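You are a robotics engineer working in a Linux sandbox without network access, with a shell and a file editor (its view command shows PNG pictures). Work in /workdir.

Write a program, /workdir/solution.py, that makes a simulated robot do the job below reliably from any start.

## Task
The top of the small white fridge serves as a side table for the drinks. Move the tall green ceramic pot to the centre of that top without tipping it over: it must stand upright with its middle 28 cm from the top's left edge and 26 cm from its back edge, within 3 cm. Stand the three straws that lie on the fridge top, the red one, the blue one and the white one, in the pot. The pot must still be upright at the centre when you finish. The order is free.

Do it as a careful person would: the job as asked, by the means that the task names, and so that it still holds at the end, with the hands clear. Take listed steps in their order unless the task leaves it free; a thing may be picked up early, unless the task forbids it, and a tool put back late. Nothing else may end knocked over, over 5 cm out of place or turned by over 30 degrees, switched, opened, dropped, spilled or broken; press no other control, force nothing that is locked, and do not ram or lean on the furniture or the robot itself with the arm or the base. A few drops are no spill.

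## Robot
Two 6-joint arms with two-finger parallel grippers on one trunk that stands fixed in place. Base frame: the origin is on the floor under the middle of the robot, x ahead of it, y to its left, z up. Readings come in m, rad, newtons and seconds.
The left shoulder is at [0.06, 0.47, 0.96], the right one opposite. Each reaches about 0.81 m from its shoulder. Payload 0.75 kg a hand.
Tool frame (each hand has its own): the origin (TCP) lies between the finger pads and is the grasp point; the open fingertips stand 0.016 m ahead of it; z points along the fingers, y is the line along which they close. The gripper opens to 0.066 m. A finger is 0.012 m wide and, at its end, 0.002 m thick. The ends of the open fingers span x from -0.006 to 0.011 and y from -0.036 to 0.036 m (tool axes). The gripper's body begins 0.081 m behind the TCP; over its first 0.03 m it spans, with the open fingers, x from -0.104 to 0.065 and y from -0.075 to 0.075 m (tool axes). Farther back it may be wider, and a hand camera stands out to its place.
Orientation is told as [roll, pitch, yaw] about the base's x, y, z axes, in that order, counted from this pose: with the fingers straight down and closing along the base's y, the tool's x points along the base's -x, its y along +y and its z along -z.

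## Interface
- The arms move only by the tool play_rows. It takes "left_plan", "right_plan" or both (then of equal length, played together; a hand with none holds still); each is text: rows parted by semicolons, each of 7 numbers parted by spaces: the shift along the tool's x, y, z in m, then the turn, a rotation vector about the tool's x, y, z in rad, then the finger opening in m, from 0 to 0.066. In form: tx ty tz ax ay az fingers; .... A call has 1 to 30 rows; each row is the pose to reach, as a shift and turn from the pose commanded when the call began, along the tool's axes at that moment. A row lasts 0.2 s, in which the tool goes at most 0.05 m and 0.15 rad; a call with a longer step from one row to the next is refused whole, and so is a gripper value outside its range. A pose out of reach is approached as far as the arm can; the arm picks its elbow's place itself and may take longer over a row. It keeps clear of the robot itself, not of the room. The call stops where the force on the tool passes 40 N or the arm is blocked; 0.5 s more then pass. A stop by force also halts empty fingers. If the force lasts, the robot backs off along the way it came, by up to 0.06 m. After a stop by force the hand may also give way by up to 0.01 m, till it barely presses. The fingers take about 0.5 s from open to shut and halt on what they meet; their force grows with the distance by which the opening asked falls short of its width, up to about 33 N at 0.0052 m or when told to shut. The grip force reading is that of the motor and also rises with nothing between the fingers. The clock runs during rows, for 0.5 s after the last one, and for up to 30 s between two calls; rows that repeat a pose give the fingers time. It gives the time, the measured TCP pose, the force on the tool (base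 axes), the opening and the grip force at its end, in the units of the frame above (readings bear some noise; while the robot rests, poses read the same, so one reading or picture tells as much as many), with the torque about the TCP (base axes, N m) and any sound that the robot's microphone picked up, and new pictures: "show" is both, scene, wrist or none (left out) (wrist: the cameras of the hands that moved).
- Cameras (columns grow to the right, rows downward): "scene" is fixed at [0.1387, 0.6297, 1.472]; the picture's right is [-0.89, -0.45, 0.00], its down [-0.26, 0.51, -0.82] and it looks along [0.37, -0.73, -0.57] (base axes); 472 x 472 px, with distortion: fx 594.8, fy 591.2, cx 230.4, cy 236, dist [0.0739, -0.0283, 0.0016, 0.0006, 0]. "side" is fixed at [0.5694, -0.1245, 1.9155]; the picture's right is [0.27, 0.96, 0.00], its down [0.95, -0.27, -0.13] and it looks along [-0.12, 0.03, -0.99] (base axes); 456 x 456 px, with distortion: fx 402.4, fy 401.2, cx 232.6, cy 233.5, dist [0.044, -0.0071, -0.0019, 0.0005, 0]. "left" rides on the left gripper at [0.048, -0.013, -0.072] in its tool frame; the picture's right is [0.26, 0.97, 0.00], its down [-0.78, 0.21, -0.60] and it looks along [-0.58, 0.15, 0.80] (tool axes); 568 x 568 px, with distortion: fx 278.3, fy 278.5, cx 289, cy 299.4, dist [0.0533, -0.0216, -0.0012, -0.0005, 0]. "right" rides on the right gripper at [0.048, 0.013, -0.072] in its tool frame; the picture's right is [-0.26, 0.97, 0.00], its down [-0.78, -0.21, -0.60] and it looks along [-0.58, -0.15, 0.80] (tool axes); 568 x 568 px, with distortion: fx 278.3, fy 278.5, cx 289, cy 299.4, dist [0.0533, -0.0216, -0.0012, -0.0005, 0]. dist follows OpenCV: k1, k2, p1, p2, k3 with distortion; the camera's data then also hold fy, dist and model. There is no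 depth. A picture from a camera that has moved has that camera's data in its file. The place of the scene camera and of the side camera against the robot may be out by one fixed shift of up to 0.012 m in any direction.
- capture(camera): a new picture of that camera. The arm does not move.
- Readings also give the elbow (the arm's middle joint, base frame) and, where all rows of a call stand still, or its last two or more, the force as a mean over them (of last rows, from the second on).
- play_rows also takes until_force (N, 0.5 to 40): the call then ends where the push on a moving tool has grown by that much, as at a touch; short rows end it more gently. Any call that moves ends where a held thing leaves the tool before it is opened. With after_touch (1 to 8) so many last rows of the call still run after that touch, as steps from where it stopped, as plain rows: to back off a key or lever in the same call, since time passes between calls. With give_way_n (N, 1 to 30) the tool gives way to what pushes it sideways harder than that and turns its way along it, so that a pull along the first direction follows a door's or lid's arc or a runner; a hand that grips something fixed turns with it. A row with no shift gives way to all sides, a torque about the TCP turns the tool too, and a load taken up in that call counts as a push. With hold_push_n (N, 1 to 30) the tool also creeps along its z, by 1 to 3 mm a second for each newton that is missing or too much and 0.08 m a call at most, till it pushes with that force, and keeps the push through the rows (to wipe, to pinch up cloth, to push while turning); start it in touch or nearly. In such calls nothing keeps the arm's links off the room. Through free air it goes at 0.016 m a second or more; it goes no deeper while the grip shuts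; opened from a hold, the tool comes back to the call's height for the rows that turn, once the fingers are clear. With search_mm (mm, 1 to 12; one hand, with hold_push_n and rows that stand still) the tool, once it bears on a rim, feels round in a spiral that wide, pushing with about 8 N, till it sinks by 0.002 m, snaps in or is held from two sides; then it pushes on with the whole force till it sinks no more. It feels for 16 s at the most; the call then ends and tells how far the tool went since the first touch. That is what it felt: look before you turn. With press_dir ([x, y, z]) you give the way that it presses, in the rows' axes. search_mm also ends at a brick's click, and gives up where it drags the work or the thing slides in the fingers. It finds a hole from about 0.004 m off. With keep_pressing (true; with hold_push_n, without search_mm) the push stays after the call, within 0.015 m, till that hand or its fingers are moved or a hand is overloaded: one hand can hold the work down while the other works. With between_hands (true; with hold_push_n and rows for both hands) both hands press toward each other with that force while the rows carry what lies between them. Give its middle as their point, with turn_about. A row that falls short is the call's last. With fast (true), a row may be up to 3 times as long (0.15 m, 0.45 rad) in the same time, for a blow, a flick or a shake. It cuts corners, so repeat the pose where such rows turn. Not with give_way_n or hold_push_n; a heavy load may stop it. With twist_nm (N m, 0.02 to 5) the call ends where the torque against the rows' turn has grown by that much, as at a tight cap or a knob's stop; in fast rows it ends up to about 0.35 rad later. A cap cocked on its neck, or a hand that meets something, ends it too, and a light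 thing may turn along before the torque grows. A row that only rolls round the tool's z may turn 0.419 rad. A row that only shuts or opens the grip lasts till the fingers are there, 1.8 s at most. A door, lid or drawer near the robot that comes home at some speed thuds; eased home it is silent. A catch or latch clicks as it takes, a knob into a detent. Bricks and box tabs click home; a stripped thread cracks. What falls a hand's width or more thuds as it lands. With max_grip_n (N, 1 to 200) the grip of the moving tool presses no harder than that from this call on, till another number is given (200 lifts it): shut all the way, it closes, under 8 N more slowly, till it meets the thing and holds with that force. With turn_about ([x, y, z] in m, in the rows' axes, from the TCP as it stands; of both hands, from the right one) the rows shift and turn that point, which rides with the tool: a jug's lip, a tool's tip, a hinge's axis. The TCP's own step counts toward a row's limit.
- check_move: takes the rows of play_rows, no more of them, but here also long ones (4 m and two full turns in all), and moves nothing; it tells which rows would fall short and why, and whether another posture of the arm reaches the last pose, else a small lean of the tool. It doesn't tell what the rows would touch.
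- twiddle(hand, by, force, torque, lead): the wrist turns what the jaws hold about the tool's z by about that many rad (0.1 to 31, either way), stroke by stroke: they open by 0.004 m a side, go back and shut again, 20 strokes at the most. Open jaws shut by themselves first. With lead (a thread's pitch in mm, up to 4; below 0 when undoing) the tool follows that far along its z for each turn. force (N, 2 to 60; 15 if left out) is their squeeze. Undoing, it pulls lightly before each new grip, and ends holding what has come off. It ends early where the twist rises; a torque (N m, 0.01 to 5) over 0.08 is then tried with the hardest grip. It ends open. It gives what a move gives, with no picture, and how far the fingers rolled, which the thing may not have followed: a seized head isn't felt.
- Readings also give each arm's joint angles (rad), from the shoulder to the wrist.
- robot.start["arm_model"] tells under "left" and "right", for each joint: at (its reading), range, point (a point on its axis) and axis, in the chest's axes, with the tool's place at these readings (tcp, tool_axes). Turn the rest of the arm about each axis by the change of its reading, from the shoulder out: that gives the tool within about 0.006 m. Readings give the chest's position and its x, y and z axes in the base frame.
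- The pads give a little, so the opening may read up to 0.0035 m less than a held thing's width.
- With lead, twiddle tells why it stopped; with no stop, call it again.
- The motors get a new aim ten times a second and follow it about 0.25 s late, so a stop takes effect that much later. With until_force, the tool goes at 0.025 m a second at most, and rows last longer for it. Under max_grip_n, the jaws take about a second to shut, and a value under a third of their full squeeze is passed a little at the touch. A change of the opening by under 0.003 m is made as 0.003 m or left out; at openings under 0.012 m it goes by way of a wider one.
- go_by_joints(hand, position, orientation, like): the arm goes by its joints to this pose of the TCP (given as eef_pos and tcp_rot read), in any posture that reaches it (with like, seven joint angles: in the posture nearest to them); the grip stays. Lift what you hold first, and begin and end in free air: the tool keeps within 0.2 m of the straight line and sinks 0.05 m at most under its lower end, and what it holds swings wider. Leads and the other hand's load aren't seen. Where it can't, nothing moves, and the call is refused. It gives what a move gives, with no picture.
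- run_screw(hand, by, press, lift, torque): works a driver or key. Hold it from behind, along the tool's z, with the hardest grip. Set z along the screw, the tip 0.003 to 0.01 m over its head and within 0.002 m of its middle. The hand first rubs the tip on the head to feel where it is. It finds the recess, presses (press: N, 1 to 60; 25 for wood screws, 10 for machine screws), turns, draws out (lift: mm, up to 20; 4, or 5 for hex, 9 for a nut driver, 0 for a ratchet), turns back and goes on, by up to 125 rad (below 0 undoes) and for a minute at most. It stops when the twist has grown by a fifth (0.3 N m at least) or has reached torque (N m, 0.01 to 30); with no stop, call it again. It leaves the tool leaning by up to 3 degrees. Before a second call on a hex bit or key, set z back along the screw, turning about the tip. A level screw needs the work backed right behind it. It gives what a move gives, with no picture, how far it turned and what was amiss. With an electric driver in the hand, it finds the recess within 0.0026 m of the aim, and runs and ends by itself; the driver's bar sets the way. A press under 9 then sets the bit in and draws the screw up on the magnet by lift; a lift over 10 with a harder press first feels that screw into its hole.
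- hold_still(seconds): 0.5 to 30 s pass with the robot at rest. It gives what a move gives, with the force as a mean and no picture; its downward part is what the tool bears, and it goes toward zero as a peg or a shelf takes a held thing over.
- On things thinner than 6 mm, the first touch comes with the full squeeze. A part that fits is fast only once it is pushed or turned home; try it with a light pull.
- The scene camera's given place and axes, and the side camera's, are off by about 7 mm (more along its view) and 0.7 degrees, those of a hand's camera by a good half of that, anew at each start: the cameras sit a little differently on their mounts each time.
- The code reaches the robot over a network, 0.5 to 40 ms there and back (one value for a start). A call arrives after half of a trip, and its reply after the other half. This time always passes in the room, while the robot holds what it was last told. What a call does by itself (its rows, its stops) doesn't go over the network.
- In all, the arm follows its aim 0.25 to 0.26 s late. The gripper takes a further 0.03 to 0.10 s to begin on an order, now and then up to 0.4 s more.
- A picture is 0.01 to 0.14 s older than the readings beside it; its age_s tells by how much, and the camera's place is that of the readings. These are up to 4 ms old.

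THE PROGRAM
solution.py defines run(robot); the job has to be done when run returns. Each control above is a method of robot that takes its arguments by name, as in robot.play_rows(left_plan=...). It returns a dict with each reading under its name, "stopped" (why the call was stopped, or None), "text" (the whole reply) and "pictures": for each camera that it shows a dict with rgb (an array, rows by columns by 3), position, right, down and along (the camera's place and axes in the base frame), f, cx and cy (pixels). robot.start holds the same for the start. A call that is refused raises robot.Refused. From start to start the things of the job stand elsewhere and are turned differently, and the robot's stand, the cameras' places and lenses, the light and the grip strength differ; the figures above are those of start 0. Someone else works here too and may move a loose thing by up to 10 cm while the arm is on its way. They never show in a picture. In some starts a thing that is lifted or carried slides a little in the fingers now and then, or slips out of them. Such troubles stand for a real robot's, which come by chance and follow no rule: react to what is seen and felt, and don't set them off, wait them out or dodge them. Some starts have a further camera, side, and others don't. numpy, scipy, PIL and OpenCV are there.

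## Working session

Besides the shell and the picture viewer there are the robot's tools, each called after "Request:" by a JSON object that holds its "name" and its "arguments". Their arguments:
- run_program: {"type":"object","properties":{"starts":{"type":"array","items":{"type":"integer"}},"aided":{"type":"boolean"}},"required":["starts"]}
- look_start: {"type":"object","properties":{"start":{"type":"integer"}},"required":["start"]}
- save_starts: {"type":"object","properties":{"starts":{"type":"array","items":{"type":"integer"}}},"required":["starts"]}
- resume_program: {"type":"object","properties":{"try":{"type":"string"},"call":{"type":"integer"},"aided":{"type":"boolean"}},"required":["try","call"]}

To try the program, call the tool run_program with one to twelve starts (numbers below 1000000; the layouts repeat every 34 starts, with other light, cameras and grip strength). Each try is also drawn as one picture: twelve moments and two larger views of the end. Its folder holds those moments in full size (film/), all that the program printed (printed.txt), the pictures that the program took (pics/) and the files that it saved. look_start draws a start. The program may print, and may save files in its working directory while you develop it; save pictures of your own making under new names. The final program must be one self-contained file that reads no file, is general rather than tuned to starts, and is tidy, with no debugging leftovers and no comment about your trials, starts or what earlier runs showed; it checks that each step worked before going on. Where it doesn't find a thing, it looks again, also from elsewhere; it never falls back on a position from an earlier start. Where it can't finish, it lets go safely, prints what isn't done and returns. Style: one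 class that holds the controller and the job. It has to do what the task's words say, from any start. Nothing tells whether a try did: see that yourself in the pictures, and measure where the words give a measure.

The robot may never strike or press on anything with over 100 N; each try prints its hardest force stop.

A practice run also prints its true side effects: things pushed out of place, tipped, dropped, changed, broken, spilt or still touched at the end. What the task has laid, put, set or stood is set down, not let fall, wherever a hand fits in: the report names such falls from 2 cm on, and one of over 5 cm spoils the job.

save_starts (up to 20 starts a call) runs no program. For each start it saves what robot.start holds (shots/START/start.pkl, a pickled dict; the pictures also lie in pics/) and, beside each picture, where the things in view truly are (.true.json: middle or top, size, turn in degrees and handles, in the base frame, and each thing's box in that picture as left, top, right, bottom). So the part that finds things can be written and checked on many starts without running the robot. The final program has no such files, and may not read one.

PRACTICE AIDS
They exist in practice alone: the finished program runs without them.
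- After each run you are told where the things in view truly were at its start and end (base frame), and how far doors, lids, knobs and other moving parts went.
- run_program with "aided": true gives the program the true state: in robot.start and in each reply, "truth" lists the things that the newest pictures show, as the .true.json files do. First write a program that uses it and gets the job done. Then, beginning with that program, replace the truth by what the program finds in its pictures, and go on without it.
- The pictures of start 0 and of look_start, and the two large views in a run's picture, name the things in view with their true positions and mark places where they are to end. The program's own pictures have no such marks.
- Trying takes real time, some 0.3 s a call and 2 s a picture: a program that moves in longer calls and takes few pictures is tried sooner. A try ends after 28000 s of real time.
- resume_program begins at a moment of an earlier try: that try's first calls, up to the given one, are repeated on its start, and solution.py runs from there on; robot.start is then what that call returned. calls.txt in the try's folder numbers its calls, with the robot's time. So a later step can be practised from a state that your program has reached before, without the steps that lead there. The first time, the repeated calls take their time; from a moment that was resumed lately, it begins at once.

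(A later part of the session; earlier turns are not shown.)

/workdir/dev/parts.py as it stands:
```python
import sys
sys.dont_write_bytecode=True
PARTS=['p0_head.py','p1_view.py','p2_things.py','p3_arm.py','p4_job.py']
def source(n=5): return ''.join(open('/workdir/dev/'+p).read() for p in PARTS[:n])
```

```bash
cd /workdir/dev; cat p2_things.py
```

```text
# ---------------------------------------------------------------- the pot

def balanced(view, top):
    """Log colours relative to the white of the fridge top."""
    grid = np.linspace(-0.22, 0.22, 45)
    pixels = project(view, top_to_base(top, np.stack(np.meshgrid(grid, grid, [0]), -1).reshape(-1, 3)))
    colours = sample(view.log, pixels[visible(view, pixels)])
    if len(colours) < 20:
        colours = view.log[view.free > 0]
    lit = colours[colours.sum(1) >= np.median(colours.sum(1))]
    return view.log - np.median(lit, axis=0).astype(np.float32)


def tint(colours, channel):
    """How far one channel stands out over the two others."""
    return colours[..., channel] - np.delete(colours, channel, axis=-1).max(-1)


def find_rim(view, top, near=None):
    """Centre of the upright pot's rim, or None. Searches the whole top, or the line of sight round near."""
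    green = cv2.GaussianBlur(tint(balanced(view, top), 1), (0, 0), 1.0)
    dark_pot = view.grey - 1.5 * np.clip(green, 0, 0.4)
    if near is None:
        near, within, plane, depth_spread = top[:3] + POT_HEIGHT * UP, 0.29, np.eye(3), 0.006
    else:
        sight = unit(near - view.position)
        sideways = unit(np.cross(view.axes[1], sight))
        within, plane, depth_spread = 0.048, np.array([sideways, np.cross(sight, sideways), sight]), 0.012
    grid = np.arange(-within, within + 1e-6, 0.004 if within > 0.1 else 0.002)
    centres = near + np.stack(np.meshgrid(grid, grid, [0]), -1).reshape(-1, 1, 3) @ plane
    ring = heading(np.linspace(0, 2 * np.pi, 16, endpoint=False))
    inner, outer = project(view, centres + 0.023 * ring), project(view, centres + 0.037 * ring)
    body = project(view, centres - np.linspace(0.02, 0.08, 4)[:, None] * UP)
    seen = visible(view, inner) & visible(view, outer)
    rise = np.clip((sample(dark_pot, outer) - sample(dark_pot, inner)) / 0.5, -0.5, 1)
    edge = np.sum(rise * seen, 1) / np.maximum(seen.sum(1), 8)
    inside = np.concatenate([inner, body], 1)
    shown = visible(view, inside)
    colour = np.sum(np.clip(sample(green, inside) / 0.12, 0, 1) * shown, 1) / np.maximum(shown.sum(1), 8)
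    best = np.argmax(edge + np.minimum(colour, 0.4) + 0.1 * seen.mean(1))
    if edge[best] < 0.6 or colour[best] < 0.15:
        return None

    rim = centres[best, 0]
    ring = heading(np.linspace(0, 2 * np.pi, 72, endpoint=False))
    # Where the outer wall faces the camera, the sharp edge is the rim's inner one.
    facing = np.sum(unit(view.position - rim - RIM_OUTER * ring) * ring, 1)
    circle = np.interp(facing, [-0.05, 0.25], [RIM_OUTER, RIM_INNER])[:, None] * ring
    per_metre = view.focal[0] / np.linalg.norm(rim - view.position)
    for reach in np.maximum(per_metre * np.array([0.008, 0.005, 0.003]), 2):
        pixels, normals = image_normals(view, rim + circle, np.cross(UP, ring), ring)
        found, good = find_steps(view, dark_pot, pixels, normals, reach, 0.08)
        if good.sum() < 24:
            return None

        def misfit(centre):
            return np.sum((project(view, centre + circle[good]) - found[good]) * normals[good], 1) / per_metre

        scale = 0.5 * reach / per_metre
        rim = least_squares(lambda c: np.r_[0.25 * softened(misfit(c) / scale), (c - near) @ plane[2] / depth_spread],
                            rim, x_scale=0.01).x
    return rim if np.sum(np.abs(misfit(rim)) < 0.0025) >= max(24, 0.6 * good.sum()) else None


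# ---------------------------------------------------------------- the straws

def straw_image(view, top, colour):
    """Channels: what marks a straw of this colour, and what speaks against it."""
    colours = balanced(view, top)
    red, blue = colours[..., 0] - colours[..., 1], colours[..., 2] - colours[..., 0]
    if colour == "white":
        coloured = cv2.GaussianBlur(np.maximum(red, blue), (0, 0), 1.2)
        coloured -= cv2.medianBlur(np.clip(coloured * 250 + 100, 0, 255).astype(np.uint8), 31) / 250 - 0.4
        return np.dstack([view.grey, cv2.dilate(coloured, np.ones((5, 5), np.uint8))])
    return np.dstack([red if colour == "red" else blue, np.zeros_like(red)])


def saturated(x):
    x = np.maximum(x, 0)
    return np.minimum(x, 0.8) + 0.2 * x / (x + 2)


def bar_response(strip, step, colour, lying):
    """How much each sample of a strip of a straw_image looks like the middle of a straw that runs along its rows.

    step is the rows' spacing. Returns the response and where it can be told; the strip's last channel is 1 where seen.
    """
    def beside(distance):
        rows = round(distance / step)
        return np.stack([np.roll(strip, rows, 0), np.roll(strip, -rows, 0)])

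    core = np.concatenate([strip[None], beside(0.0014)])[..., 0]
    flanks = beside(0.0045 if lying and colour == "white" else 0.006)
    shown = (flanks[..., 2].min(0) > 0.99).astype(np.float32)
    ridge = core.mean(0) - flanks[..., 0].max(0)
    if colour != "white":
        return saturated(ridge / 0.12) * shown, shown
    plain = np.clip(2 - strip[..., 1] / 0.04, 0, 1)
    if lying:  # it shows as a bright core between shaded flanks, with the same top on both sides
        around = beside(0.012)[..., 0]
        return saturated(ridge / 0.06) * plain * np.clip(2 - np.abs(around[0] - around[1]) / 0.4, 0, 1) * shown, shown
    valley = flanks[..., 0].min(0) - core.max(0)
    return saturated(np.maximum(ridge, 0.6 * valley) / 0.05) * plain * shown, shown


def find_lying(view, top, colour, uprights, near=None, within=0.04):
    """The two ends of the straw where it lies on the top, or None.

    uprights: pairs of points along things that hide the top; near: the straw's expected ends.
    """
    step, height = 0.0015, top[2] + STRAW_RADIUS
    if near is None:
        middle, half, angles = top[:3], (0.37, 0.37), np.radians(np.arange(0, 180, 2.0))
    else:
        middle, half = near.mean(0), (STRAW_LENGTH / 2 + 0.04 + within, within + 0.015)
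        angles = bearing(near[1] - near[0]) + np.radians(np.arange(-16, 16.1, 1))
    size = np.hypot(*half) if near is not None else half[0]
    grid = np.arange(-size, size, step)
    places = np.stack(np.meshgrid(middle[0] + grid, middle[1] + grid, [height]), -1)[:, :, 0]
    pixels = project(view, places)
    seen = visible(view, pixels) & (sample(balanced(view, top).mean(2), pixels) > -1.6)
    seen &= inside_top(top, places, 0.003 if near is None else -0.015)
    for points in uprights:
        sights = points - view.position
        behind = view.position + sights * (height - view.position[2]) / np.minimum(sights[:, 2:], -0.01)
        seen &= segment_distance(places, *behind) > 0.045
    plan = np.dstack([sample(straw_image(view, top, colour), pixels), seen.astype(np.float32)])

    along, across = np.meshgrid(np.arange(-half[0], half[0], step), np.arange(-half[1], half[1], step))
    length = round(STRAW_LENGTH / step)
    best = (0, None)
    for angle in angles:
        axis, side = heading(angle)[:2], heading(angle + np.pi / 2)[:2]
        source = ((along[..., None] * axis + across[..., None] * side + size) / step).astype(np.float32)
        strip = cv2.blur(cv2.remap(plan, source, None, cv2.INTER_LINEAR), (7 if near is None else 3, 1))
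        response, shown = bar_response(strip, step, colour, lying=True)
        gain = response - 0.35 * shown
        within_ends = ndimage.uniform_filter1d(gain, length, axis=1, mode="constant")
        beyond = ndimage.uniform_filter1d(response, length + 60, axis=1, mode="constant") * (1 + 60 / length) \
            - ndimage.uniform_filter1d(response, length, axis=1, mode="constant")
        score = within_ends - beyond
        if near is not None:
            score -= 0.03 * (along ** 2 + across ** 2) / within ** 2
        spot = np.unravel_index(np.argmax(score), score.shape)
        if score[spot] > best[0]:
            centre = np.r_[middle[:2] + along[spot] * axis + across[spot] * side, height]
            best = (score[spot], centre + np.outer([-0.5, 0.5], STRAW_LENGTH * heading(angle)))
    return best[1] if best[0] > (0.15 if near is None else 0.06) else None


def find_upright(view, top, colour, start, end, slack):
    """Sight a straw that runs from about start to about end; slack is how far off each of the two may be.

    Returns the two points moved across the view onto the straw, and the point where it ends; or None.
    """
    step = 0.001
    length, along = np.linalg.norm(end - start), unit(end - start)
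    side = unit(np.cross(along, (start + end) / 2 - view.position))
    run = np.arange(0, length + 0.05, step)
    width = round((max(slack) * 1.4 + 0.02) / step)
    pixels = project(view, start + run[:, None] * along + np.arange(-width, width + 1)[:, None, None] * step * side)
    strip = np.dstack([sample(straw_image(view, top, colour), pixels), visible(view, pixels).astype(np.float32)])
    response, _ = bar_response(cv2.blur(strip, (3, 1)), step, colour, lying=False)
    first, last = (np.arange(-reach, reach + 1e-6, step) for reach in slack)
    offsets = first[:, None, None] + (last[:, None] - first[:, None, None]) * run / length
    spots = np.stack(np.broadcast_arrays(np.arange(len(run)), offsets / step + width), -1)
    profiles = sample(response.astype(np.float32), spots)
    score = profiles[..., run < length - 0.01].mean(-1)
    best = np.unravel_index(np.argmax(score - 0.05 * ((first[:, None] / slack[0]) ** 2 + (last / slack[1]) ** 2)),
                            score.shape)
    if score[best] < 0.3:
        return None
    stop = np.argmax(np.cumsum(profiles[best] - 0.5 * score[best]))
    return (start + first[best[0]] * side, end + last[best[1]] * side,
            start + run[stop] * along + offsets[best][stop] * side)


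def triangulate(sightings, start, end):
    """The line seen in several pictures, as two points abreast of start and end. sightings: (camera, p, q, ...)."""
    along = unit(end - start)
    normals = np.array([unit(np.cross(p - camera, q - camera)) for camera, p, q, *_ in sightings])
    cameras = np.array([sighting[0] for sighting in sightings])
    system = np.vstack([normals, along, 0.05 * np.eye(3)])
    return np.array([point + np.linalg.lstsq(system, np.r_[np.sum(normals * (cameras - point), 1), np.zeros(4)],
                                             rcond=None)[0] for point in (start, end)])


def nearest_on_line(line, camera, point):
    """The point of the line that is nearest to the camera's ray through point."""
    along = unit(line[1] - line[0])
    run = np.linalg.lstsq(np.c_[along, camera - point], camera - line[0], rcond=None)[0][0]
    return line[0] + run * along
```

```bash
cd /workdir/dev; cat p3_arm.py
```

```text
# ---------------------------------------------------------------- the arms

def make_arm(start, hand):
    """Links, joint ranges and camera mount of one arm, with the state that the controller keeps."""
    model = start["arm_model"][hand]
    shoulder, elbow, wrist = np.array(model["point"])[[1, 3, 5]]
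    sense = np.sign(model["axis"][0][2])
    upper = elbow - shoulder
    tcp, axes = read_pose(start, hand)
    return SimpleNamespace(
        name=hand, sense=sense, shoulder=shoulder + start["chest position"],
        upper=np.linalg.norm(upper), fore=np.linalg.norm(wrist - elbow), hand=np.linalg.norm(model["tcp"] - wrist),
        crank=np.arctan2(upper @ heading(sense * model["at"][0]), upper[2]) - model["at"][1],
        limits=np.array(model["range"])[JOINTS].T, mount=(start["pictures"][hand]["position"] - tcp) @ axes,
        mount_errors=[], aim=read_joints(start, hand), lag=np.array(FRICTION_LAG), opening=WIDE_OPEN, load=None)


def read_pose(reading, hand):
    axes = Rotation.from_euler("xyz", reading[hand + "_tcp_rot"]).as_matrix() @ FINGERS_DOWN
    return np.array(reading[hand + "_eef_pos"], float), axes


def read_joints(reading, hand):
    return np.array(reading[hand + "_joint angles"], float)[JOINTS]


def forward(arm, q):
    """The TCP and the tool's axes at these joint angles."""
    waist = about_z(arm.sense * q[0])
    upper, fore = waist @ about_y(q[1] + arm.crank), waist @ about_y(q[1] + q[2])
    axes = fore @ about_z(arm.sense * q[3]) @ about_y(q[4]) @ about_z(arm.sense * q[5])
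    return arm.shoulder + arm.upper * upper[:, 2] + arm.fore * fore[:, 2] + arm.hand * axes[:, 2], axes


def inverse(arm, tcp, axes, slack=1.0):
    """Joint angles for a pose, or None. slack scales the room kept to full stretch, limits and a straight wrist."""
    wrist = tcp - arm.hand * axes[:, 2] - arm.shoulder
    span = np.linalg.norm(wrist)
    if not 0.2 < span < arm.upper + arm.fore - 0.003 - 0.018 * slack:
        return None
    slope, waist = np.arccos(wrist[2] / span), bearing(wrist)
    upper = slope - np.arccos((arm.upper ** 2 + span ** 2 - arm.fore ** 2) / (2 * arm.upper * span))
    fore = slope + np.arccos((arm.fore ** 2 + span ** 2 - arm.upper ** 2) / (2 * arm.fore * span))
    rest = (about_z(waist) @ about_y(fore)).T @ axes
    q = np.array([arm.sense * waist, upper - arm.crank, fore - upper + arm.crank,
                  arm.sense * bearing(rest[:, 2]), np.arccos(np.clip(rest[2, 2], -1, 1)),
                  arm.sense * np.arctan2(rest[2, 1], -rest[2, 0])])
    room = 0.015 + 0.07 * slack
    inside = np.all((q > arm.limits[0] + room) & (q < arm.limits[1] - room))
    return q if inside and q[4] > 0.1 + 0.25 * slack else None


def reaches(arm, *poses):
    return all(inverse(arm, *pose) is not None for pose in poses)


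def raised(pose, height):
    return pose[0] + height * UP, pose[1]


def drawn_back(pose, distance):
    return pose[0] - distance * pose[1][:, 2], pose[1]


def between(first, second, share):
    return first[0] + share * (second[0] - first[0]), turn(share * rotvec(second[1] @ first[1].T)) @ first[1]


def gap(first, second):
    """Distance and angle between two poses."""
    return np.array([np.linalg.norm(second[0] - first[0]), np.linalg.norm(rotvec(second[1] @ first[1].T))])


def looking_pose(arm, eye, target, roll=0.0):
    """The pose that puts the hand's camera at eye, with target in the half of its picture clear of the fingers."""
    sight = unit(target - eye)
    axes = tool_axes(bearing(sight), np.arccos(-sight[2])) @ about_z(roll) @ about_y(0.22)
    return eye - axes @ arm.mount, axes


def rim_grasp(arm, rim, tilt, side):
    """The pose for pinching the pot's wall at the rim, on its left (side 1) or right as the shoulder sees it.

    The fingers are wedges: the more they are tilted, the less deep and the farther ahead their tips must be
    for their backs to clear the rim.
    """
    azimuth = bearing(rim - arm.shoulder)
    axes = tool_axes(azimuth, tilt)
    depth, ahead = (np.interp(tilt, np.radians([0, 48]), ends) for ends in ([0.026, 0.013], [0, 0.012]))
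    corner = rim + side * (RIM_INNER + RIM_OUTER) / 2 * axes[:, 1] + ahead * heading(azimuth) - depth * UP
    return corner - axes @ FINGERTIP[1], axes


def over_rim(grasp):
    return drawn_back(raised(grasp, 0.022), 0.014)


def least_tilt(arm, rims, side):
    """The least tilt of the fingers with which the arm can hold the pot at all these places; inf if none."""
    for tilt in np.radians(np.arange(10, 53, 1)):
        grasps = [rim_grasp(arm, rim, tilt, side) for rim in rims]
        if all(reaches(arm, grasp, raised(grasp, POT_LIFT), drawn_back(grasp, 0.10)) for grasp in grasps):
            return tilt
    return np.inf


def straw_grasp(ends, inset, tilt, skew):
    """The pose for pinching a lying straw inset from its first end; the tool's x points to the other end."""
    along = unit(ends[1] - ends[0])
    axes = tool_axes(bearing(along) + skew, tilt) @ about_z(np.pi)
    return ends[0] + inset * along - (TIP_AHEAD - STRAW_RADIUS) * axes[:, 2] + 0.006 * abs(np.sin(tilt)) * UP, axes


def straw_pose(held, tip, direction, azimuth):
    """The pose, with the fingers toward azimuth, that lays a held straw along direction with its lower end at tip."""
    own = unit(held[1] - held[0])
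    across = heading(azimuth + np.pi / 2)
    axes = Rotation.align_vectors([direction, across], [own, [0, 1, 0]], [100, 1])[0].as_matrix()
    return tip - axes @ held[1], axes
```

```bash
cd /workdir/dev; sed -n 1,420p p4_job.py
```

```text
# ---------------------------------------------------------------- the job

class Job:
    """The controller of the two arms, and the job. A step that goes wrong raises RuntimeError."""

    def __init__(self, robot):
        self.robot, self.reading = robot, robot.start
        self.left, self.right = make_arm(robot.start, "left"), make_arm(robot.start, "right")
        self.top = np.array([0.6, -0.08, FRIDGE_HEIGHT, 0.0])
        self.pot = None  # centre of the rim
        self.standing = {}  # colour: two points on that straw in the pot

    # ------------------------------------------------------------ moving

    def pose(self, arm):
        return read_pose(self.reading, arm.name)

    def joints(self, arm):
        return read_joints(self.reading, arm.name)

    def play(self, arm, aims, **options):
        """Command these joint angles one after another, in steps that the robot accepts."""
        steps = [arm.aim]
        for aim in aims:
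            count = max(1, *np.ceil(gap(forward(arm, steps[-1]), forward(arm, aim)) / [0.042, 0.125]))
            steps += list(np.linspace(steps[-1], aim, int(count) + 1)[1:])
        for first in range(1, len(steps), 22):
            origin, axes = forward(arm, arm.aim)
            poses = [forward(arm, q) for q in steps[first:first + 22]]
            rows = [np.r_[(tcp - origin) @ axes, rotvec(axes.T @ turned), arm.opening] for tcp, turned in poses]
            plan = ";".join(" ".join(f"{value:.5f}" for value in row) for row in rows)
            self.reading = self.robot.play_rows(**{arm.name + "_plan": plan}, **options)
            if self.reading["stopped"]:
                arm.aim = self.joints(arm)
                raise RuntimeError(f"the {arm.name} arm was stopped: {self.reading['stopped']}")
            arm.aim = steps[first:first + 22][-1]

    def follow(self, arm, path, pace):
        """Go along path (share of the way -> joints) at pace (m a row), aiming ahead of each joint by its lag."""
        probe = [forward(arm, path(share)) for share in np.linspace(0, 1, 11)]
        distance, angle = sum(map(gap, probe, probe[1:]))
        count = int(np.ceil(1.5 * max(distance, 0.3 * angle, 1e-6) / pace))
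        anchor = self.joints(arm)
        lead, way, aims = arm.aim - anchor, np.full(6, -1), []
        for share in (1 - np.cos(np.pi * np.arange(1, count + 1) / count)) / 2:
            q = path(share)
            moving = np.abs(q - anchor) > 0.002
            way[moving] = (q < anchor)[moving]
            anchor[moving], lead[moving] = q[moving], arm.lag[way[moving], moving]
            aims.append(np.clip(q + lead, *arm.limits))
        self.play(arm, aims)
        moved_joints = way >= 0
        lag = np.clip(arm.aim - self.joints(arm), -0.05, 0.05)
        arm.lag[way[moved_joints], moved_joints] = lag[moved_joints]

    def line(self, arm, pose, pace=GENTLE, within=None):
        """Move straight to pose; with within (m), correct until the TCP reads that close."""
        for _ in range(4 if within else 1):
            start = forward(arm, self.joints(arm))
            path = [inverse(arm, *between(start, pose, share), slack=0) for share in np.linspace(0, 1, 21)]
            if any(q is None for q in path) or np.abs(np.diff(path, axis=0)).max() > 0.5:
                raise RuntimeError(f"the {arm.name} arm can't reach along that line")
            self.follow(arm, interp1d(np.linspace(0, 1, 21), path, axis=0), pace)
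            if within and np.all(gap(self.pose(arm), pose) < [within, 0.03]):
                return

    def headroom(self, arm, pose):
        """How far the hand at pose, with a straw that it holds, stays over all that lies under it."""
        points = np.vstack([HAND_POINTS, np.linspace(*arm.held, 12)]) if arm.load in COLOURS else HAND_POINTS
        points = pose[0] + points @ pose[1].T
        local = (points - self.top[:3]) @ about_z(self.top[3])
        ground = np.where(local[:, 1] > LEFT + 0.02, COUNTER_THINGS, POT_HEIGHT if self.pot is None else 0.0)
        if self.pot is not None:
            straws = [(point, 0.02) for line in self.standing.values() for point in np.linspace(*line, 5)]
            for point, radius in [(self.pot, RIM_OUTER + 0.012)] + straws:
                ground = np.maximum(ground, (level_distance(points, point) < radius) * (point[2] - self.top[2]))
        return np.min(local[:, 2] - ground)

    def swing(self, arm, pose):
        """Go to pose by the joints, in an arc high enough to clear everything."""
        start, end = self.joints(arm), inverse(arm, *pose, slack=0)
        if end is None:
            raise RuntimeError(f"the {arm.name} arm can't reach that pose")
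        if np.abs(end - start).max() < 0.03:
            return

        def arc(height):
            return lambda share: start + share * (end - start) - height * np.sin(np.pi * share) * np.eye(6)[1]

        def room(height):
            shares = np.linspace(0.1, 0.9, 25)
            return min(min(self.headroom(arm, forward(arm, arc(height)(share))) for share in shares), 0.035)

        self.follow(arm, arc(max((0, 0.1, 0.2, 0.3, 0.45), key=lambda height: room(height) - 0.01 * height)), BRISK)

    def nudge(self, arm, rise):
        """Raise the arm's aim by this much, wherever the tool is; returns the TCP's height."""
        aim = inverse(arm, *raised(forward(arm, arm.aim), rise), slack=0)
        if aim is None:
            raise RuntimeError(f"the {arm.name} arm is at the end of its reach")
        self.play(arm, [aim])
        return self.pose(arm)[0][2]

    def touch_down(self, arm, pose, fine):
        """From over pose, sink in steps until the TCP stops following; near pose they are fine (m)."""
        self.line(arm, raised(pose, 0.011), SLOW)
        heights, step = [self.pose(arm)[0][2]], 0.003
        while heights[-1] > pose[0][2] - 0.02 and len(heights) < 30:
            if heights[-1] < pose[0][2] + 0.005:
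                step = fine
            heights.append(self.nudge(arm, -step))
            if len(heights) > 3 and heights[-4] - heights[-1] < 0.6 * step:
                return
        raise RuntimeError("no touch where the top should be")

    def grip(self, arm, opening):
        """Ask for an opening; returns the opening and the squeeze reached."""
        arm.opening = opening
        self.play(arm, [arm.aim])
        return self.reading[arm.name + "_grip_width"], self.reading[arm.name + "_grasp_force"]

    def let_go(self, arm):
        self.grip(arm, max(arm.opening, 0.03))
        arm.load = None
        ways = (drawn_back(raised(self.pose(arm), up), back) for up, back in ((0.02, 0.08), (0, 0.08), (0.04, 0.03)))
        self.line(arm, next((way for way in ways if inverse(arm, *way, slack=0) is not None), self.pose(arm)))

    def rest(self, arm):
        """The left hand waits over the counter, the right one where it overlooks the top."""
        arm.opening = WIDE_OPEN
        if arm is self.left:
            self.swing(arm, (np.array([0.30, 0.58, self.top[2] + 0.29]), tool_axes(0.4, 0)))
        else:
            self.swing(arm, self.overview(arm, (-0.20, -0.21, 0.38), (-0.02, -0.10, 0)))

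    # ------------------------------------------------------------ looking

    def overview(self, arm, eye, target):
        """The looking pose for eye and target, given from the pot's place; eye is drawn in until it's in reach."""
        eye, target = top_to_base(self.top, np.array([eye, target]))
        poses = [looking_pose(arm, eye + share * (arm.shoulder + 0.3 * UP - eye), target)
                 for share in np.arange(0, 0.5, 0.05)]
        return next((pose for pose in poses if reaches(arm, pose)), poses[-1])

    def view_of(self, camera, picture):
        """The view for a picture; a hand's camera is placed by where it shows the fingertips."""
        view, arm = make_view(picture), {"left": self.left, "right": self.right}.get(camera)
        if arm is None:
            return view
        pose, opening = self.pose(arm), self.reading[camera + "_grip_width"]
        error = mount_error(view, pose, opening) if opening > 0.04 and len(arm.mount_errors) < 5 else None
        if error is not None:
            arm.mount_errors.append(error)
        if arm.mount_errors:
            view = moved(view, shift=pose[1] @ np.median(arm.mount_errors, axis=0))
        mask_fingers(view, pose, opening)
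        return view

    def look(self, camera):
        return self.view_of(camera, self.robot.capture(camera=camera)["pictures"][camera])

    def look_at_top(self, camera):
        """A new view whose camera has been fitted to the top's edges, or None."""
        fit = register(self.look(camera), self.top, 1e-10 * np.eye(4))
        return fit and fit[0]

    def find_top(self):
        """Locate the fridge top in the first pictures, else in new ones with the hands out of the way."""
        spread, pictures = np.diag([0.15, 0.15, 0.004, 0.1]) ** 2, self.robot.start["pictures"]
        cameras = [camera for camera in ("scene", "right", "left", "side") if camera in pictures]
        views = [self.view_of(camera, pictures[camera]) for camera in cameras]
        for _ in range(2):
            for view in views:
                fit = register(view, self.top, spread)
                if fit:
                    _, self.top, spread = fit
            if spread[0, 0] < 0.03 ** 2:
                return
            self.rest(self.left)
            self.rest(self.right)
            views = [self.look(camera) for camera in cameras]
        raise RuntimeError("the fridge top isn't seen")

    def surveys(self):
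        """Fitted views of the top, the handiest first."""
        self.rest(self.left)
        self.rest(self.right)
        for camera in ("right", "side", "scene"):
            view = camera in self.robot.start["pictures"] and self.look_at_top(camera)
            if view:
                yield view
        for arm, eye, target in ((self.left, (-0.20, 0.22, 0.38), (-0.02, 0.02, 0)),
                                 (self.right, (-0.28, 0.0, 0.36), (0, 0.02, 0)),
                                 (self.right, (-0.06, -0.30, 0.30), (0.06, -0.10, 0)),
                                 (self.left, (-0.33, 0.10, 0.33), (-0.12, 0, 0))):
            self.swing(arm, self.overview(arm, eye, target))
            view = self.look_at_top(arm.name)
            self.rest(arm)
            if view:
                yield view

    def find_pot(self):
        """Locate the pot's rim, from two views that agree if there are such."""
        rims = []
        for view in self.surveys():
            rim = find_rim(view, self.top)
            if rim is not None:
                agreeing = [other for other in rims if level_distance(rim, other) < 0.015]
                rims.append(rim)
                if agreeing:
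                    rims = agreeing + [rim]
                    break
        else:
            rims = rims[:1]
        if not rims:
            raise RuntimeError("the pot isn't seen upright on the top")
        self.pot = np.r_[np.mean(rims, 0)[:2], self.top[2] + POT_HEIGHT]

    def uprights(self):
        return [np.array([self.pot - POT_HEIGHT * UP, self.pot]), *self.standing.values()]

    def find_straw(self, colour):
        """The ends of the straw if it lies on the top, else None."""
        for view in self.surveys():
            ends = find_lying(view, self.top, colour, self.uprights()) if view.on_hand or colour != "white" else None
            if ends is not None:
                return ends
        return None

    def watch_pot(self, azimuth):
        """A level look at the pot from the left hand, toward azimuth, with the camera fitted to the rim."""
        poses = (looking_pose(self.left, self.pot - distance * heading(azimuth) + height * UP, self.pot + 0.06 * UP, roll)
                 for roll in (0, -np.pi / 2) for height in (0.15, 0.12) for distance in (0.28, 0.31))
        pose = next((pose for pose in poses if reaches(self.left, pose)), None)
        if pose is None:
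            return None
        self.swing(self.left, pose)
        view = self.look("left")
        fit = register(view, self.top, 1e-10 * np.eye(4))
        view = fit[0] if fit else view
        rim = find_rim(view, self.top, self.pot)
        if rim is None:
            return None
        if fit and np.linalg.norm(rim - self.pot) > 0.028:
            raise RuntimeError("the pot isn't where it was")
        return moved(view, shift=self.pot - rim)

    def sight(self, colour, start, end, slack):
        """Measure an upright straw from two sides: its line abreast of start and end, and where it ends."""
        sightings = []
        for azimuth in np.radians([-75, -15, -45]):
            view = self.watch_pot(azimuth)
            found = view and find_upright(view, self.top, colour, start, end, slack)
            if found:
                sightings.append((view.position, *found))
            if len(sightings) == 2:
                line = triangulate(sightings, start, end)
                return line, [nearest_on_line(line, sighting[0], sighting[3]) for sighting in sightings]
        return None

    def confirm_standing(self, colour):
        """Look for the straw rising out of the pot's mouth, and note its line."""
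        found = self.sight(colour, self.pot, self.pot + 0.085 * UP, (0.03, 0.085))
        if found and level_distance(found[0][0], self.pot) < RIM_OUTER + 0.008:
            self.standing[colour] = found[0]
        return colour in self.standing

    # ------------------------------------------------------------ the pot

    def plan_pot(self):
        """The arm, tilt, side and destination of the next carry: to the centre, or into the right arm's reach."""
        goal = top_to_base(self.top, np.array([-0.006, 0, POT_HEIGHT]))  # the stretched arm delivers a little beyond
        plans = []
        for side in (1, -1):
            tilt = least_tilt(self.right, [self.pot, goal], side)
            plans.append((tilt, self.right, tilt, side, goal))
            for x, y in product((-0.14, -0.10), (0.02, 0.06, 0.10)):
                relay = top_to_base(self.top, np.array([x, y, POT_HEIGHT]))
                tilt, onward = least_tilt(self.left, [self.pot, relay], side), least_tilt(self.right, [relay, goal], side)
                plans.append((max(tilt, onward, 0.6) + 0.05 + 0.02 * tilt, self.left, tilt, side, relay))
        cost, arm, tilt, side, destination = min(plans, key=lambda plan: plan[0])
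        if cost == np.inf:
            raise RuntimeError("the pot is out of reach")
        # A little more tilt bends the elbow: near full stretch, the joints' friction reads as a great force.
        return arm, max(tilt, min(tilt + 0.1, 0.82)), side, destination

    def holds_pot(self, arm):
        return 0.002 < self.reading[arm.name + "_grip_width"] < 0.011

    def move_pot(self):
        arm, tilt, side, destination = self.plan_pot()
        rim = self.pot
        arm.opening = 0.045
        self.swing(arm, drawn_back(rim_grasp(arm, rim, tilt, side), 0.10))
        for slack in (0.035, 0.012):
            seen = find_rim(self.look(arm.name), self.top, rim)
            if seen is None or np.linalg.norm(seen - rim) > slack:
                raise RuntimeError("the pot isn't where it was")
            rim, grasp = seen, rim_grasp(arm, seen, tilt, side)
            self.line(arm, over_rim(grasp), within=0.003)
        self.line(arm, grasp, SLOW)
        if gap(self.pose(arm), grasp)[0] > 0.008:
            raise RuntimeError("the finger didn't get into the pot")
        self.grip(arm, 0.0)
        if not self.holds_pot(arm):
            raise RuntimeError("the fingers missed the pot's wall")
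        tcp, axes = arm.taken = self.pose(arm)
        arm.load = "pot"
        swivel = about_z(bearing(destination - arm.shoulder) - bearing(rim - arm.shoulder))
        placed = rim + destination - self.pot + swivel @ (tcp - rim), swivel @ axes
        for pose in (arm.taken, placed):
            self.line(arm, raised(pose, POT_LIFT), SLOW, within=0.005)
            if not self.holds_pot(arm):
                raise RuntimeError("the pot slipped from the fingers")
        self.touch_down(arm, placed, 0.002)
        self.pot = destination
        self.let_go(arm)

    # ------------------------------------------------------------ the straws

    def insertion(self, held, azimuth, aside=0.0):
        """Poses for a held straw: hanging over the pot, and leaning away from the hand just over its floor."""
        away, middle = heading(azimuth), self.pot + aside * heading(azimuth + np.pi / 2)
        foot = middle - 0.007 * away + (POT_FLOOR + 0.004 - POT_HEIGHT) * UP
        return (straw_pose(held, middle + 0.025 * UP, -UP, azimuth),
                straw_pose(held, foot, unit(-UP - 0.17 * away), azimuth))

    def plan_straw(self, ends):
        """How the right hand best takes this straw: (ends, the held one first; inset, tilt, skew; azimuth at the pot)."""
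        arm, plans = self.right, []
        radial = bearing(self.pot - arm.shoulder)
        for order, inset, tilt, skew in product((1, -1), (0.04, 0.06, 0.025), np.radians([10, 15, 5, 20, 25, 30]),
                                                np.radians([0, -7, 7])):
            grasp = straw_grasp(ends[::order], inset, tilt, skew)
            if not reaches(arm, grasp, raised(grasp, 0.03), drawn_back(grasp, 0.10)):
                continue
            if self.headroom(arm, raised(grasp, 0.001)) < 0:
                continue
            held = (ends[::order] - grasp[0]) @ straw_grasp(ends[::order], inset, tilt, 0)[1]
            for offset in np.radians([20, 10, 30, 0, -10, -20]):
                if reaches(arm, *self.insertion(held, radial + offset)):
                    cost = 20 * abs(inset - 0.04) + abs(tilt - 0.2) + 3 * abs(skew) + 0.5 * abs(offset - 0.35)
                    plans.append((cost, ends[::order], (inset, tilt, skew), radial + offset))
                    break
        if not plans:
            raise RuntimeError("the straw is out of reach")
        return min(plans, key=lambda plan: plan[0])[1:]

    def pinch(self, arm):
        """With the fingertips on the top, close on a straw by ever narrower tries until one holds it lightly.

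        The fingers land up to 1 mm off the opening asked, and a straw bears only a light squeeze. The tips are
        kept just clear of the top, since dragging there they would knock the straw about.
        """
        ground = self.pose(arm)[0][2]
        self.nudge(arm, 0.007)
        narrowest, least, empty = 0.014, PINCH_AIM, 0
        for _ in range(120):
            if self.grip(arm, 0.014)[0] < 0.012:
                continue
            width, squeeze = self.grip(arm, least + 0.6 * max(narrowest - 0.0062, 0) + 0.001)
            if self.pose(arm)[0][2] > ground + 0.0012:
                self.nudge(arm, -0.001)
            elif squeeze > 0.7 and width > 0.0068:
                self.nudge(arm, 0.001)
                continue
            elif squeeze >= 0.7 and width - squeeze / GRIP_STIFFNESS <= least + 0.0005:
                return width
            elif squeeze < 0.3 and width < least + 0.0003:
                empty += 1
                least -= 0.00008 * empty
                if least < 0.002:
                    break
            narrowest = min(narrowest, width)
        raise RuntimeError("the fingers find no hold on the straw")

    def pick_straw(self, arm, colour, ends, style):
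        arm.opening = WIDE_OPEN
        self.swing(arm, drawn_back(straw_grasp(ends, *style), 0.10))
        for within, height, opening in ((0.04, 0.04, 0.055), (0.02, 0.022, 0.055), (0.012, 0.02, 0.03)):
            ends = find_lying(self.look(arm.name), self.top, colour, self.uprights(), ends, within)
            if ends is None:
                raise RuntimeError(f"the {colour} straw isn't where it was")
            grasp, arm.opening = straw_grasp(ends, *style), opening
            self.line(arm, raised(grasp, height), within=0.003)
        self.touch_down(arm, grasp, 0.001)
        width = self.pinch(arm)
        tcp, axes = arm.taken = self.pose(arm)
        arm.load, arm.held = colour, (ends - tcp - (grasp[0] - tcp) * UP) @ axes * [1, 0, 1]
        self.line(arm, drawn_back(raised(arm.taken, 0.03), 0.07))
        if self.reading[arm.name + "_grip_width"] < width - 0.0005:
            raise RuntimeError(f"the {colour} straw didn't come up with the fingers")

    def lay_straw(self, arm, pose):
        """Let the straw go just over the top, so high that the fingers clear one that lies there."""
        self.swing(arm, drawn_back(raised(pose, 0.03), 0.07))
        self.line(arm, raised(pose, 0.025), within=0.004)
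        self.line(arm, raised(pose, 0.011), SLOW)
        self.let_go(arm)

    def aim_straw(self, arm, colour, azimuth, aside):
        """Bring the held straw over the pot's mouth, until a new measure of it agrees."""
        hover = self.insertion(arm.held, azimuth, aside)[0]
        self.swing(arm, next((pose for pose in (raised(hover, 0.02), hover) if reaches(arm, pose)), hover))
        for _ in range(4):
            self.line(arm, self.insertion(arm.held, azimuth, aside)[0], within=0.003)
            tcp, axes = self.pose(arm)
            upper, tip = tcp + arm.held @ axes.T
            found = self.sight(colour, tip + 0.13 * unit(upper - tip), tip, (0.025, 0.06))
            if not found:
                raise RuntimeError(f"the {colour} straw isn't seen hanging from the hand")
            line, tips = found
            seen = min(tips, key=lambda point: np.linalg.norm(point - tip))
            arm.held = (np.array([seen + STRAW_LENGTH * unit(line[0] - line[1]), seen]) - tcp) @ axes
            if level_distance(seen, tip) < 0.006:
                return
        raise RuntimeError(f"the {colour} straw doesn't hang still over the pot")

    def stand_straw(self, colour):
        arm, ends = self.right, self.find_straw(colour)
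```

```bash
cd /workdir/dev; sed -n 418,510p p4_job.py; cat build.py; cat harness.py; ls /workdir /workdir/runs | head -120
```

```text
    def stand_straw(self, colour):
        arm, ends = self.right, self.find_straw(colour)
        if ends is None:
            if not self.confirm_standing(colour):
                raise RuntimeError(f"the {colour} straw is seen neither on the top nor in the pot")
            return
        ends, style, azimuth = self.plan_straw(ends)
        self.pick_straw(arm, colour, ends, style)
        aside = (0.0, 0.012, -0.012)[len(self.standing)]
        self.aim_straw(arm, colour, azimuth, aside)
        hover, inside = self.insertion(arm.held, azimuth, aside)
        for pose in (hover, between(hover, inside, 0.4), inside):
            self.line(arm, pose, SLOW, within=0.003)
        self.let_go(arm)
        if not self.confirm_standing(colour):
            raise RuntimeError(f"the {colour} straw isn't seen in the pot")

    # ------------------------------------------------------------ the whole

    def recover(self, arm):
        """Set down what the hand still holds, open it and draw it clear."""
        if arm.load == "pot" and self.holds_pot(arm):
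            tcp, axes = self.pose(arm)
            self.touch_down(arm, (np.r_[tcp[:2], arm.taken[0][2]], axes), 0.002)
        elif arm.load in COLOURS:
            return self.lay_straw(arm, arm.taken)
        if arm.load or self.headroom(arm, self.pose(arm)) < 0.05:
            self.let_go(arm)

    def pot_centred(self):
        limit = 0.022 if self.standing else 0.016
        return self.pot is not None and level_distance(self.pot, self.top[:3]) < limit

    def recheck_straws(self):
        """Strike out the straws that count as standing but are seen lying on the top."""
        view = next((view for view in self.surveys() if view.on_hand), None)
        for colour in list(self.standing):
            if view and find_lying(view, self.top, colour, self.uprights()) is not None:
                del self.standing[colour]

    def attempt(self, step, *arguments):
        """Whether the step went through."""
        try:
            step(*arguments)
            return True
        except (RuntimeError, ValueError, cv2.error, self.robot.Refused) as trouble:
            print("Trouble:", trouble)
            return False

    def work(self):
        self.find_top()
        failures = dict.fromkeys(("pot", *COLOURS), 0)
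        for _ in range(24):
            part, went_well = "pot", self.attempt(self.find_pot)
            if went_well and not self.pot_centred():
                went_well = self.attempt(self.move_pot)
            elif went_well:
                if len(self.standing) == len(COLOURS):
                    self.recheck_straws()
                lying = [colour for colour in COLOURS if colour not in self.standing and failures[colour] < 4]
                if not lying:
                    return
                part = min(lying, key=failures.get)
                went_well = self.attempt(self.stand_straw, part)
            if not went_well:
                failures[part] += 1
                for arm in (self.right, self.left):
                    self.attempt(self.recover, arm)
                if failures["pot"] >= 6:
                    return

    def run(self):
        self.attempt(self.work)
        for arm in (self.right, self.left):
            if self.attempt(self.recover, arm):
                self.attempt(self.rest, arm)
        undone = [f"the {colour} straw isn't in the pot" for colour in COLOURS if colour not in self.standing]
        undone += [] if self.pot_centred() else ["the pot isn't seen upright at the centre"]
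        print("Not done: " + "; ".join(undone) if undone else "Done.")


def run(robot):
    Job(robot).run()
import sys
from parts import source
s=source()
if 'final' not in sys.argv: s+=open('/workdir/dev/harness.py').read()
compile(s,'solution.py','exec')
open('/workdir/solution.py','w').write(s); print(len(s.splitlines()),'lines')


# ================================================================ development harness
import pickle as _pk, time as _tm, traceback as _tb
np.set_printoptions(suppress=True, linewidth=220, precision=4)
_LOG = []
_plain_run = run
def _fmt(v):
    if v is None: return 'None'
    if isinstance(v, SimpleNamespace): return getattr(v, 'name', 'view')
    if isinstance(v, (tuple, list)): return '(' + ','.join(_fmt(x) for x in v) + ')'
    if isinstance(v, np.ndarray): return '' if v.shape in ((3, 3), (4, 4)) else str(np.round(v, 4).tolist()).replace(' ', '')
    if isinstance(v, float): return '%.4f' % v
    return str(v)
class _Rec:
    def __init__(s, r): s._r = r; s.start = r.start; s.Refused = r.Refused; s.n = 0; s.t = 0; s.pic = -1
    def __getattr__(s, name):
        f = getattr(s._r, name)
        def g(**kw):
            out = f(**kw); s.n += 1; s.t = out.get('t', s.t)
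            _LOG.append(('call', s.n, name, kw, out))
            if out.get('stopped'): _trace('   STOP', s.n, out['stopped'], '|', out['text'][:300].replace('\n', ' '))
            return out
        return g
def run(robot):
    import builtins
    _out = open('trace.txt', 'w')
    globals()['_trace'] = lambda *a: (builtins.print(*a, file=_out), _out.flush())
    rec = _Rec(robot); G = globals()
    def wrap_fn(name):
        f = G[name]
        def g(*a, **k):
            t = _tm.process_time(); out = f(*a, **k)
            _LOG.append(('fn', rec.n, name, (a[0].position, a[0].axes, a[1:], k), None if name == 'register' else out))
            shown = out if name != 'register' or out is None else np.round(np.degrees(rotvec(out[0].axes.T @ a[0].axes)), 1)
            _trace('  #%d %s %s -> %s (%.1fs)' % (rec.n, name, _fmt([x for x in a[2:3] if isinstance(x, str)]), _fmt(shown), _tm.process_time() - t))
            return out
        G[name] = g
    def wrap_m(name, after=None):
        f = getattr(Job, name, None)
        if f is None: return
        def g(self, *a, **k):
            if after is None: _trace('#%d t=%.0f %s %s' % (rec.n, rec.t, name, _fmt(a)))
            n0 = rec.n
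            out = f(self, *a, **k)
            if after and rec.n > n0: _trace('  #%d %s %s' % (rec.n, name, after(self, a, out, rec.n - n0)))
            _LOG.append(('job', rec.n, name, dict(top=self.top, pot=self.pot, standing=dict(self.standing), held=getattr(self.right, 'held', None)), None))
            return out
        setattr(Job, name, g)
    def moved_(self, a, out, n):
        arm, pose = a[:2]; p = self.pose(arm)
        return '%s n=%d p=%s err=%s %.1fdeg F=%s g=%s' % (arm.name[0], n, _fmt(p[0]), np.round((p[0] - pose[0]) * 1e3, 1), np.degrees(gap(p, pose)[1]), self.reading[arm.name + '_force'], self.reading[arm.name + '_grip_width'])
    def state_(self, a, out, n):
        arm = a[0]; return '%s n=%d p=%s F=%s g=%s/%s arg=%s' % (arm.name[0], n, _fmt(self.pose(arm)[0]), self.reading[arm.name + '_force'], self.reading[arm.name + '_grip_width'], self.reading[arm.name + '_grasp_force'], _fmt(a[1:]))
    for n in ('register', 'find_rim', 'find_lying', 'find_upright', 'mount_error'): wrap_fn(n)
    for n in ('line', 'swing'): wrap_m(n, moved_)
    for n in ('touch_down', 'pinch', 'let_go'): wrap_m(n, state_)
    wrap_m('sees_held', lambda self, a, out, n: '%s -> %s' % (a[1], out))
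    wrap_m('sight', lambda self, a, out, n: '%s prior %s -> %s' % (a[0], _fmt(a[1:3]), _fmt(out)))
    wrap_m('find_pot', lambda self, a, out, n: 'pot %s top %s' % (_fmt(self.pot), _fmt(self.top)))
    for n in ('move_pot', 'stand_straw', 'pick_straw', 'shift_straw', 'recover', 'find_straw', 'lay_straw', 'aim_straw', 'confirm_standing'): wrap_m(n)
    G['print'] = lambda *a: (builtins.print(*a), _trace('PRINT', *a))
    try:
        _plain_run(rec)
    except Exception:
        _tb.print_exc(file=__import__('sys').stdout)
    finally:
        print('calls', rec.n, 't', rec.t)
        _pk.dump(dict(start=robot.start, log=_LOG), open('log.pkl', 'wb'))
/workdir:
dev
pics
runs
shots
solution.py
start0

/workdir/runs:
003_start4
004_start4
004_start9
005_start2
006_start2
007_start2
008_start2
009_start1
009_start12
009_start16
009_start5
010_start1
010_start12
010_start5
011_start12
011_start2
011_start5
012_start16
012_start5
013_start1
013_start16
013_start5
014_start16
015_start16
016_start1
016_start16
016_start2
016_start5
017_start1
017_start12
017_start16
017_start2
017_start5
018_start1
018_start12
018_start16
018_start5
019_start0
019_start12
019_start3
019_start5
020_start10
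020_start11
020_start13
020_start14
020_start15
020_start6
020_start7
020_start8
021_start10
021_start12
021_start15
021_start17
021_start18
021_start19
021_start20
021_start21
021_start22
021_start23
021_start6
021_start7
022_start24
022_start25
022_start26
022_start27
022_start28
022_start29
022_start30
022_start31
022_start32
022_start33
022_start34
022_start35
023_start28
024_start15
024_start18
024_start20
024_start24
024_start27
024_start28
024_start29
024_start6
```

```bash
cd /workdir/runs; sed -n 1,70p 024_start27/trace.txt | cut -c1-220; cat /workdir/dev/gp.py
```

```text
  #0 mount_error () -> [-0.0067,-0.0058,0.0063] (0.0s)
  #0 mount_error () -> None (0.0s)
  #0 register () -> [-0.5,-0.3,0.0] (0.8s)
  #0 register () -> [1.2,-1.8,2.1] (0.2s)
  #0 register () -> None (0.1s)
  #0 register () -> [-0.2,0.2,-0.1] (0.1s)
  #1 swing l n=1 p=[0.2977,0.5806,1.1478] err=[-2.3  0.6  8.5] 1.4deg F=[1.9, 2.8, -5.3] g=0.0659
  #2 swing r n=1 p=[0.4586,-0.2445,1.1752] err=[2.  2.4 1.4] 0.7deg F=[-15.2, -6.2, -12.0] g=0.0659
  #3 mount_error () -> [-0.0069,-0.0054,0.0061] (0.0s)
  #3 register () -> [-0.0,-1.9,2.0] (0.2s)
  #3 find_rim () -> None (0.1s)
  #4 register () -> [-0.2,0.2,-0.2] (0.1s)
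  #4 find_rim () -> [0.4449,0.0894,0.9445] (0.1s)
  #5 register () -> [-0.8,-0.2,0.2] (0.2s)
  #5 find_rim () -> [0.4471,0.0874,0.9446] (0.1s)
  #5 find_pot pot [0.446,0.0884,0.9443] top [0.5948,-0.0611,0.8493,-0.0079]
#5 t=6 move_pot ()
  #6 swing r n=1 p=[0.3869,0.0526,1.0178] err=[2.4 1.3 0.2] 0.3deg F=[2.8, 1.2, 5.7] g=0.0451
  #7 mount_error () -> [-0.0073,-0.0055,0.006] (0.0s)
  #7 find_rim () -> [0.4543,0.0776,0.9363] (0.1s)
  #9 line r n=2 p=[0.4284,0.0913,0.9702] err=[1.6 1.3 0.7] 0.5deg F=[-13.0, -20.6, -2.3] g=0.0451
  #10 mount_error () -> [-0.0072,-0.0053,0.0062] (0.0s)
  #10 find_rim () -> [0.4606,0.0442,0.9247] (0.1s)
PRINT Trouble: the pot isn't where it was
#10 t=13 recover (right)
  #12 line r n=1 p=[0.3934,0.0484,1.0381] err=[ -2.4   1.8 -10. ] 0.9deg F=[13.1, 21.1, 1.1] g=0.0451
  #12 let_go r n=2 p=[0.3934,0.0484,1.0381] F=[13.1, 21.1, 1.1] g=0.0451/0.0 arg=()
#12 t=16 recover (left)
  #13 swing r n=1 p=[0.4545,-0.2492,1.1788] err=[-2.1 -2.3  5. ] 0.8deg F=[-3.8, -1.4, -11.3] g=0.0659
  #14 mount_error () -> [-0.0068,-0.0055,0.0061] (0.0s)
  #14 register () -> [-0.2,-1.9,2.0] (0.2s)
  #14 find_rim () -> [0.4399,0.0419,0.9446] (0.1s)
  #15 register () -> [-0.2,0.2,-0.2] (0.1s)
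  #15 find_rim () -> [0.4311,0.0408,0.9445] (0.1s)
  #15 find_pot pot [0.4355,0.0413,0.9443] top [0.5948,-0.0611,0.8493,-0.0079]
#15 t=20 move_pot ()
  #16 swing r n=1 p=[0.3772,0.0078,1.0231] err=[ 1.9 -1.4  2.4] 0.9deg F=[1.2, 2.9, 6.4] g=0.0451
  #17 find_rim () -> [0.4364,0.0272,0.9392] (0.0s)
  #19 line r n=2 p=[0.4116,0.0409,0.9712] err=[ 1.9  0.2 -1.2] 0.3deg F=[-2.8, -3.6, -5.2] g=0.0451
  #20 find_rim () -> [0.4397,0.0303,0.9396] (0.0s)
  #21 line r n=1 p=[0.4136,0.0442,0.9703] err=[ 0.7  0.3 -2.5] 0.2deg F=[-12.1, -17.0, -2.5] g=0.0451
  #22 line r n=1 p=[0.4192,0.0526,0.9449] err=[0.7 1.4 4.7] 0.5deg F=[-7.9, -11.4, 2.4] g=0.0451
  #25 line r n=2 p=[0.4192,0.0531,0.9594] err=[ 0.3  0.  -3.4] 1.0deg F=[-1.4, -1.3, -11.0] g=0.0022
  #27 line r n=2 p=[0.5768,-0.0434,0.9589] err=[-2.   1.3 -3.9] 1.1deg F=[-23.0, -18.5, -6.1] g=0.0022
  #28 line r n=1 p=[0.5787,-0.0426,0.9591] err=[-0.1  2.1  3.3] 0.4deg F=[24.4, 18.9, -0.2] g=0.0022
  #33 touch_down r n=6 p=[0.5792,-0.0424,0.9559] F=[18.3, 15.6, 2.0] g=0.0022/22.0 arg=(([0.5788,-0.0447,0.9448],),0.0020)
  #35 line r n=1 p=[0.538,-0.0802,1.041] err=[-0.3 -3.3  5.7] 0.8deg F=[17.3, 14.7, 1.3] g=0.0303
  #35 let_go r n=2 p=[0.538,-0.0802,1.041] F=[17.3, 14.7, 1.3] g=0.0303/0.1 arg=()
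  #36 swing r n=1 p=[0.4554,-0.2496,1.1789] err=[-1.2 -2.7  5.1] 1.1deg F=[-1.9, -0.3, -10.2] g=0.0659
  #37 register () -> [-0.4,-1.9,1.9] (0.2s)
  #37 find_rim () -> [0.5956,-0.0547,0.944] (0.1s)
  #38 register () -> [-0.2,0.2,-0.2] (0.1s)
  #38 find_rim () -> [0.5869,-0.0527,0.9443] (0.1s)
  #38 find_pot pot [0.5912,-0.0537,0.9443] top [0.5948,-0.0611,0.8493,-0.0079]
#38 t=50 stand_straw (white)
#38 t=50 find_straw (white)
  #39 register () -> [-0.3,-1.8,1.9] (0.2s)
  #39 find_lying (white) -> [[0.4968,-0.2856,0.8523],[0.6938,-0.2856,0.8523]] (1.7s)
#39 t=50 pick_straw (right,white,[[0.4968,-0.2856,0.8523],[0.6938,-0.2856,0.8523]],(0.0400,0.1745,0.0000))
  #41 swing r n=2 p=[0.5195,-0.2837,0.9678] err=[2.4 1.9 3.2] 1.5deg F=[3.1, 3.0, 6.8] g=0.0659
  #42 find_lying (white) -> [[0.4919,-0.2902,0.8523],[0.6886,-0.3005,0.8523]] (0.1s)
  #43 line r n=1 p=[0.5288,-0.2906,0.9046] err=[-0.8  1.6 -1.6] 0.3deg F=[3.4, 2.5, 6.6] g=0.0551
  #44 find_lying (white) -> [[0.4939,-0.2893,0.8523],[0.6906,-0.2996,0.8523]] (0.0s)
  #45 line r n=1 p=[0.5301,-0.2907,0.8878] err=[-1.5  0.6 -0.4] 0.7deg F=[-4.0, -0.8, 4.6] g=0.0551
  #46 find_lying (white) -> [[0.495,-0.2875,0.8523],[0.6913,-0.3047,0.8523]] (0.0s)
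  #47 line r n=1 p=[0.5336,-0.2915,0.8857] err=[ 1.  -0.7 -0.5] 0.4deg F=[-6.5, -2.4, 2.5] g=0.03
  #48 line r n=1 p=[0.5337,-0.2914,0.8799] err=[ 1.1 -0.6  2.7] 0.3deg F=[3.5, 2.2, 6.8] g=0.03
  #59 touch_down r n=12 p=[0.5333,-0.2909,0.8648] F=[9.3, 3.5, 13.4] g=0.0296/0.1 arg=(([0.5326,-0.2908,0.8662],),0.0010)
  #78 pinch r n=19 p=[0.5305,-0.2913,0.865] F=[-1.7, -1.3, 1.4] g=0.0056/0.8 arg=()
  #79 line r n=1 p=[0.5186,-0.2906,0.9567] err=[-0.4 -0.3 -7.3] 0.6deg F=[-0.7, -1.1, -9.1] g=0.0056
import pickle,sys,numpy as np
L=pickle.load(open('/workdir/runs/%s/log.pkl'%sys.argv[1],'rb'))['log']; a,b=int(sys.argv[2]),int(sys.argv[3]); t=0; out=[]
for e in L:
    if e[0]=='call' and 't' in e[4]:
        if a<=e[1]<=b and 'right_plan' in e[3]:
            r=e[4]; ask=float(e[3]['right_plan'].split()[-1])*1e3
            out.append('%s%.1f>%.1f/%.1f(%.1f z%.1f)'%('#%d '%e[1] if ask>13 else '',ask,r['right_grip_width']*1e3,r['right_grasp_force'],r['t']-t,r['right_eef_pos'][2]*1e3-860))
        t=e[4]['t']
print(' '.join(out))
```

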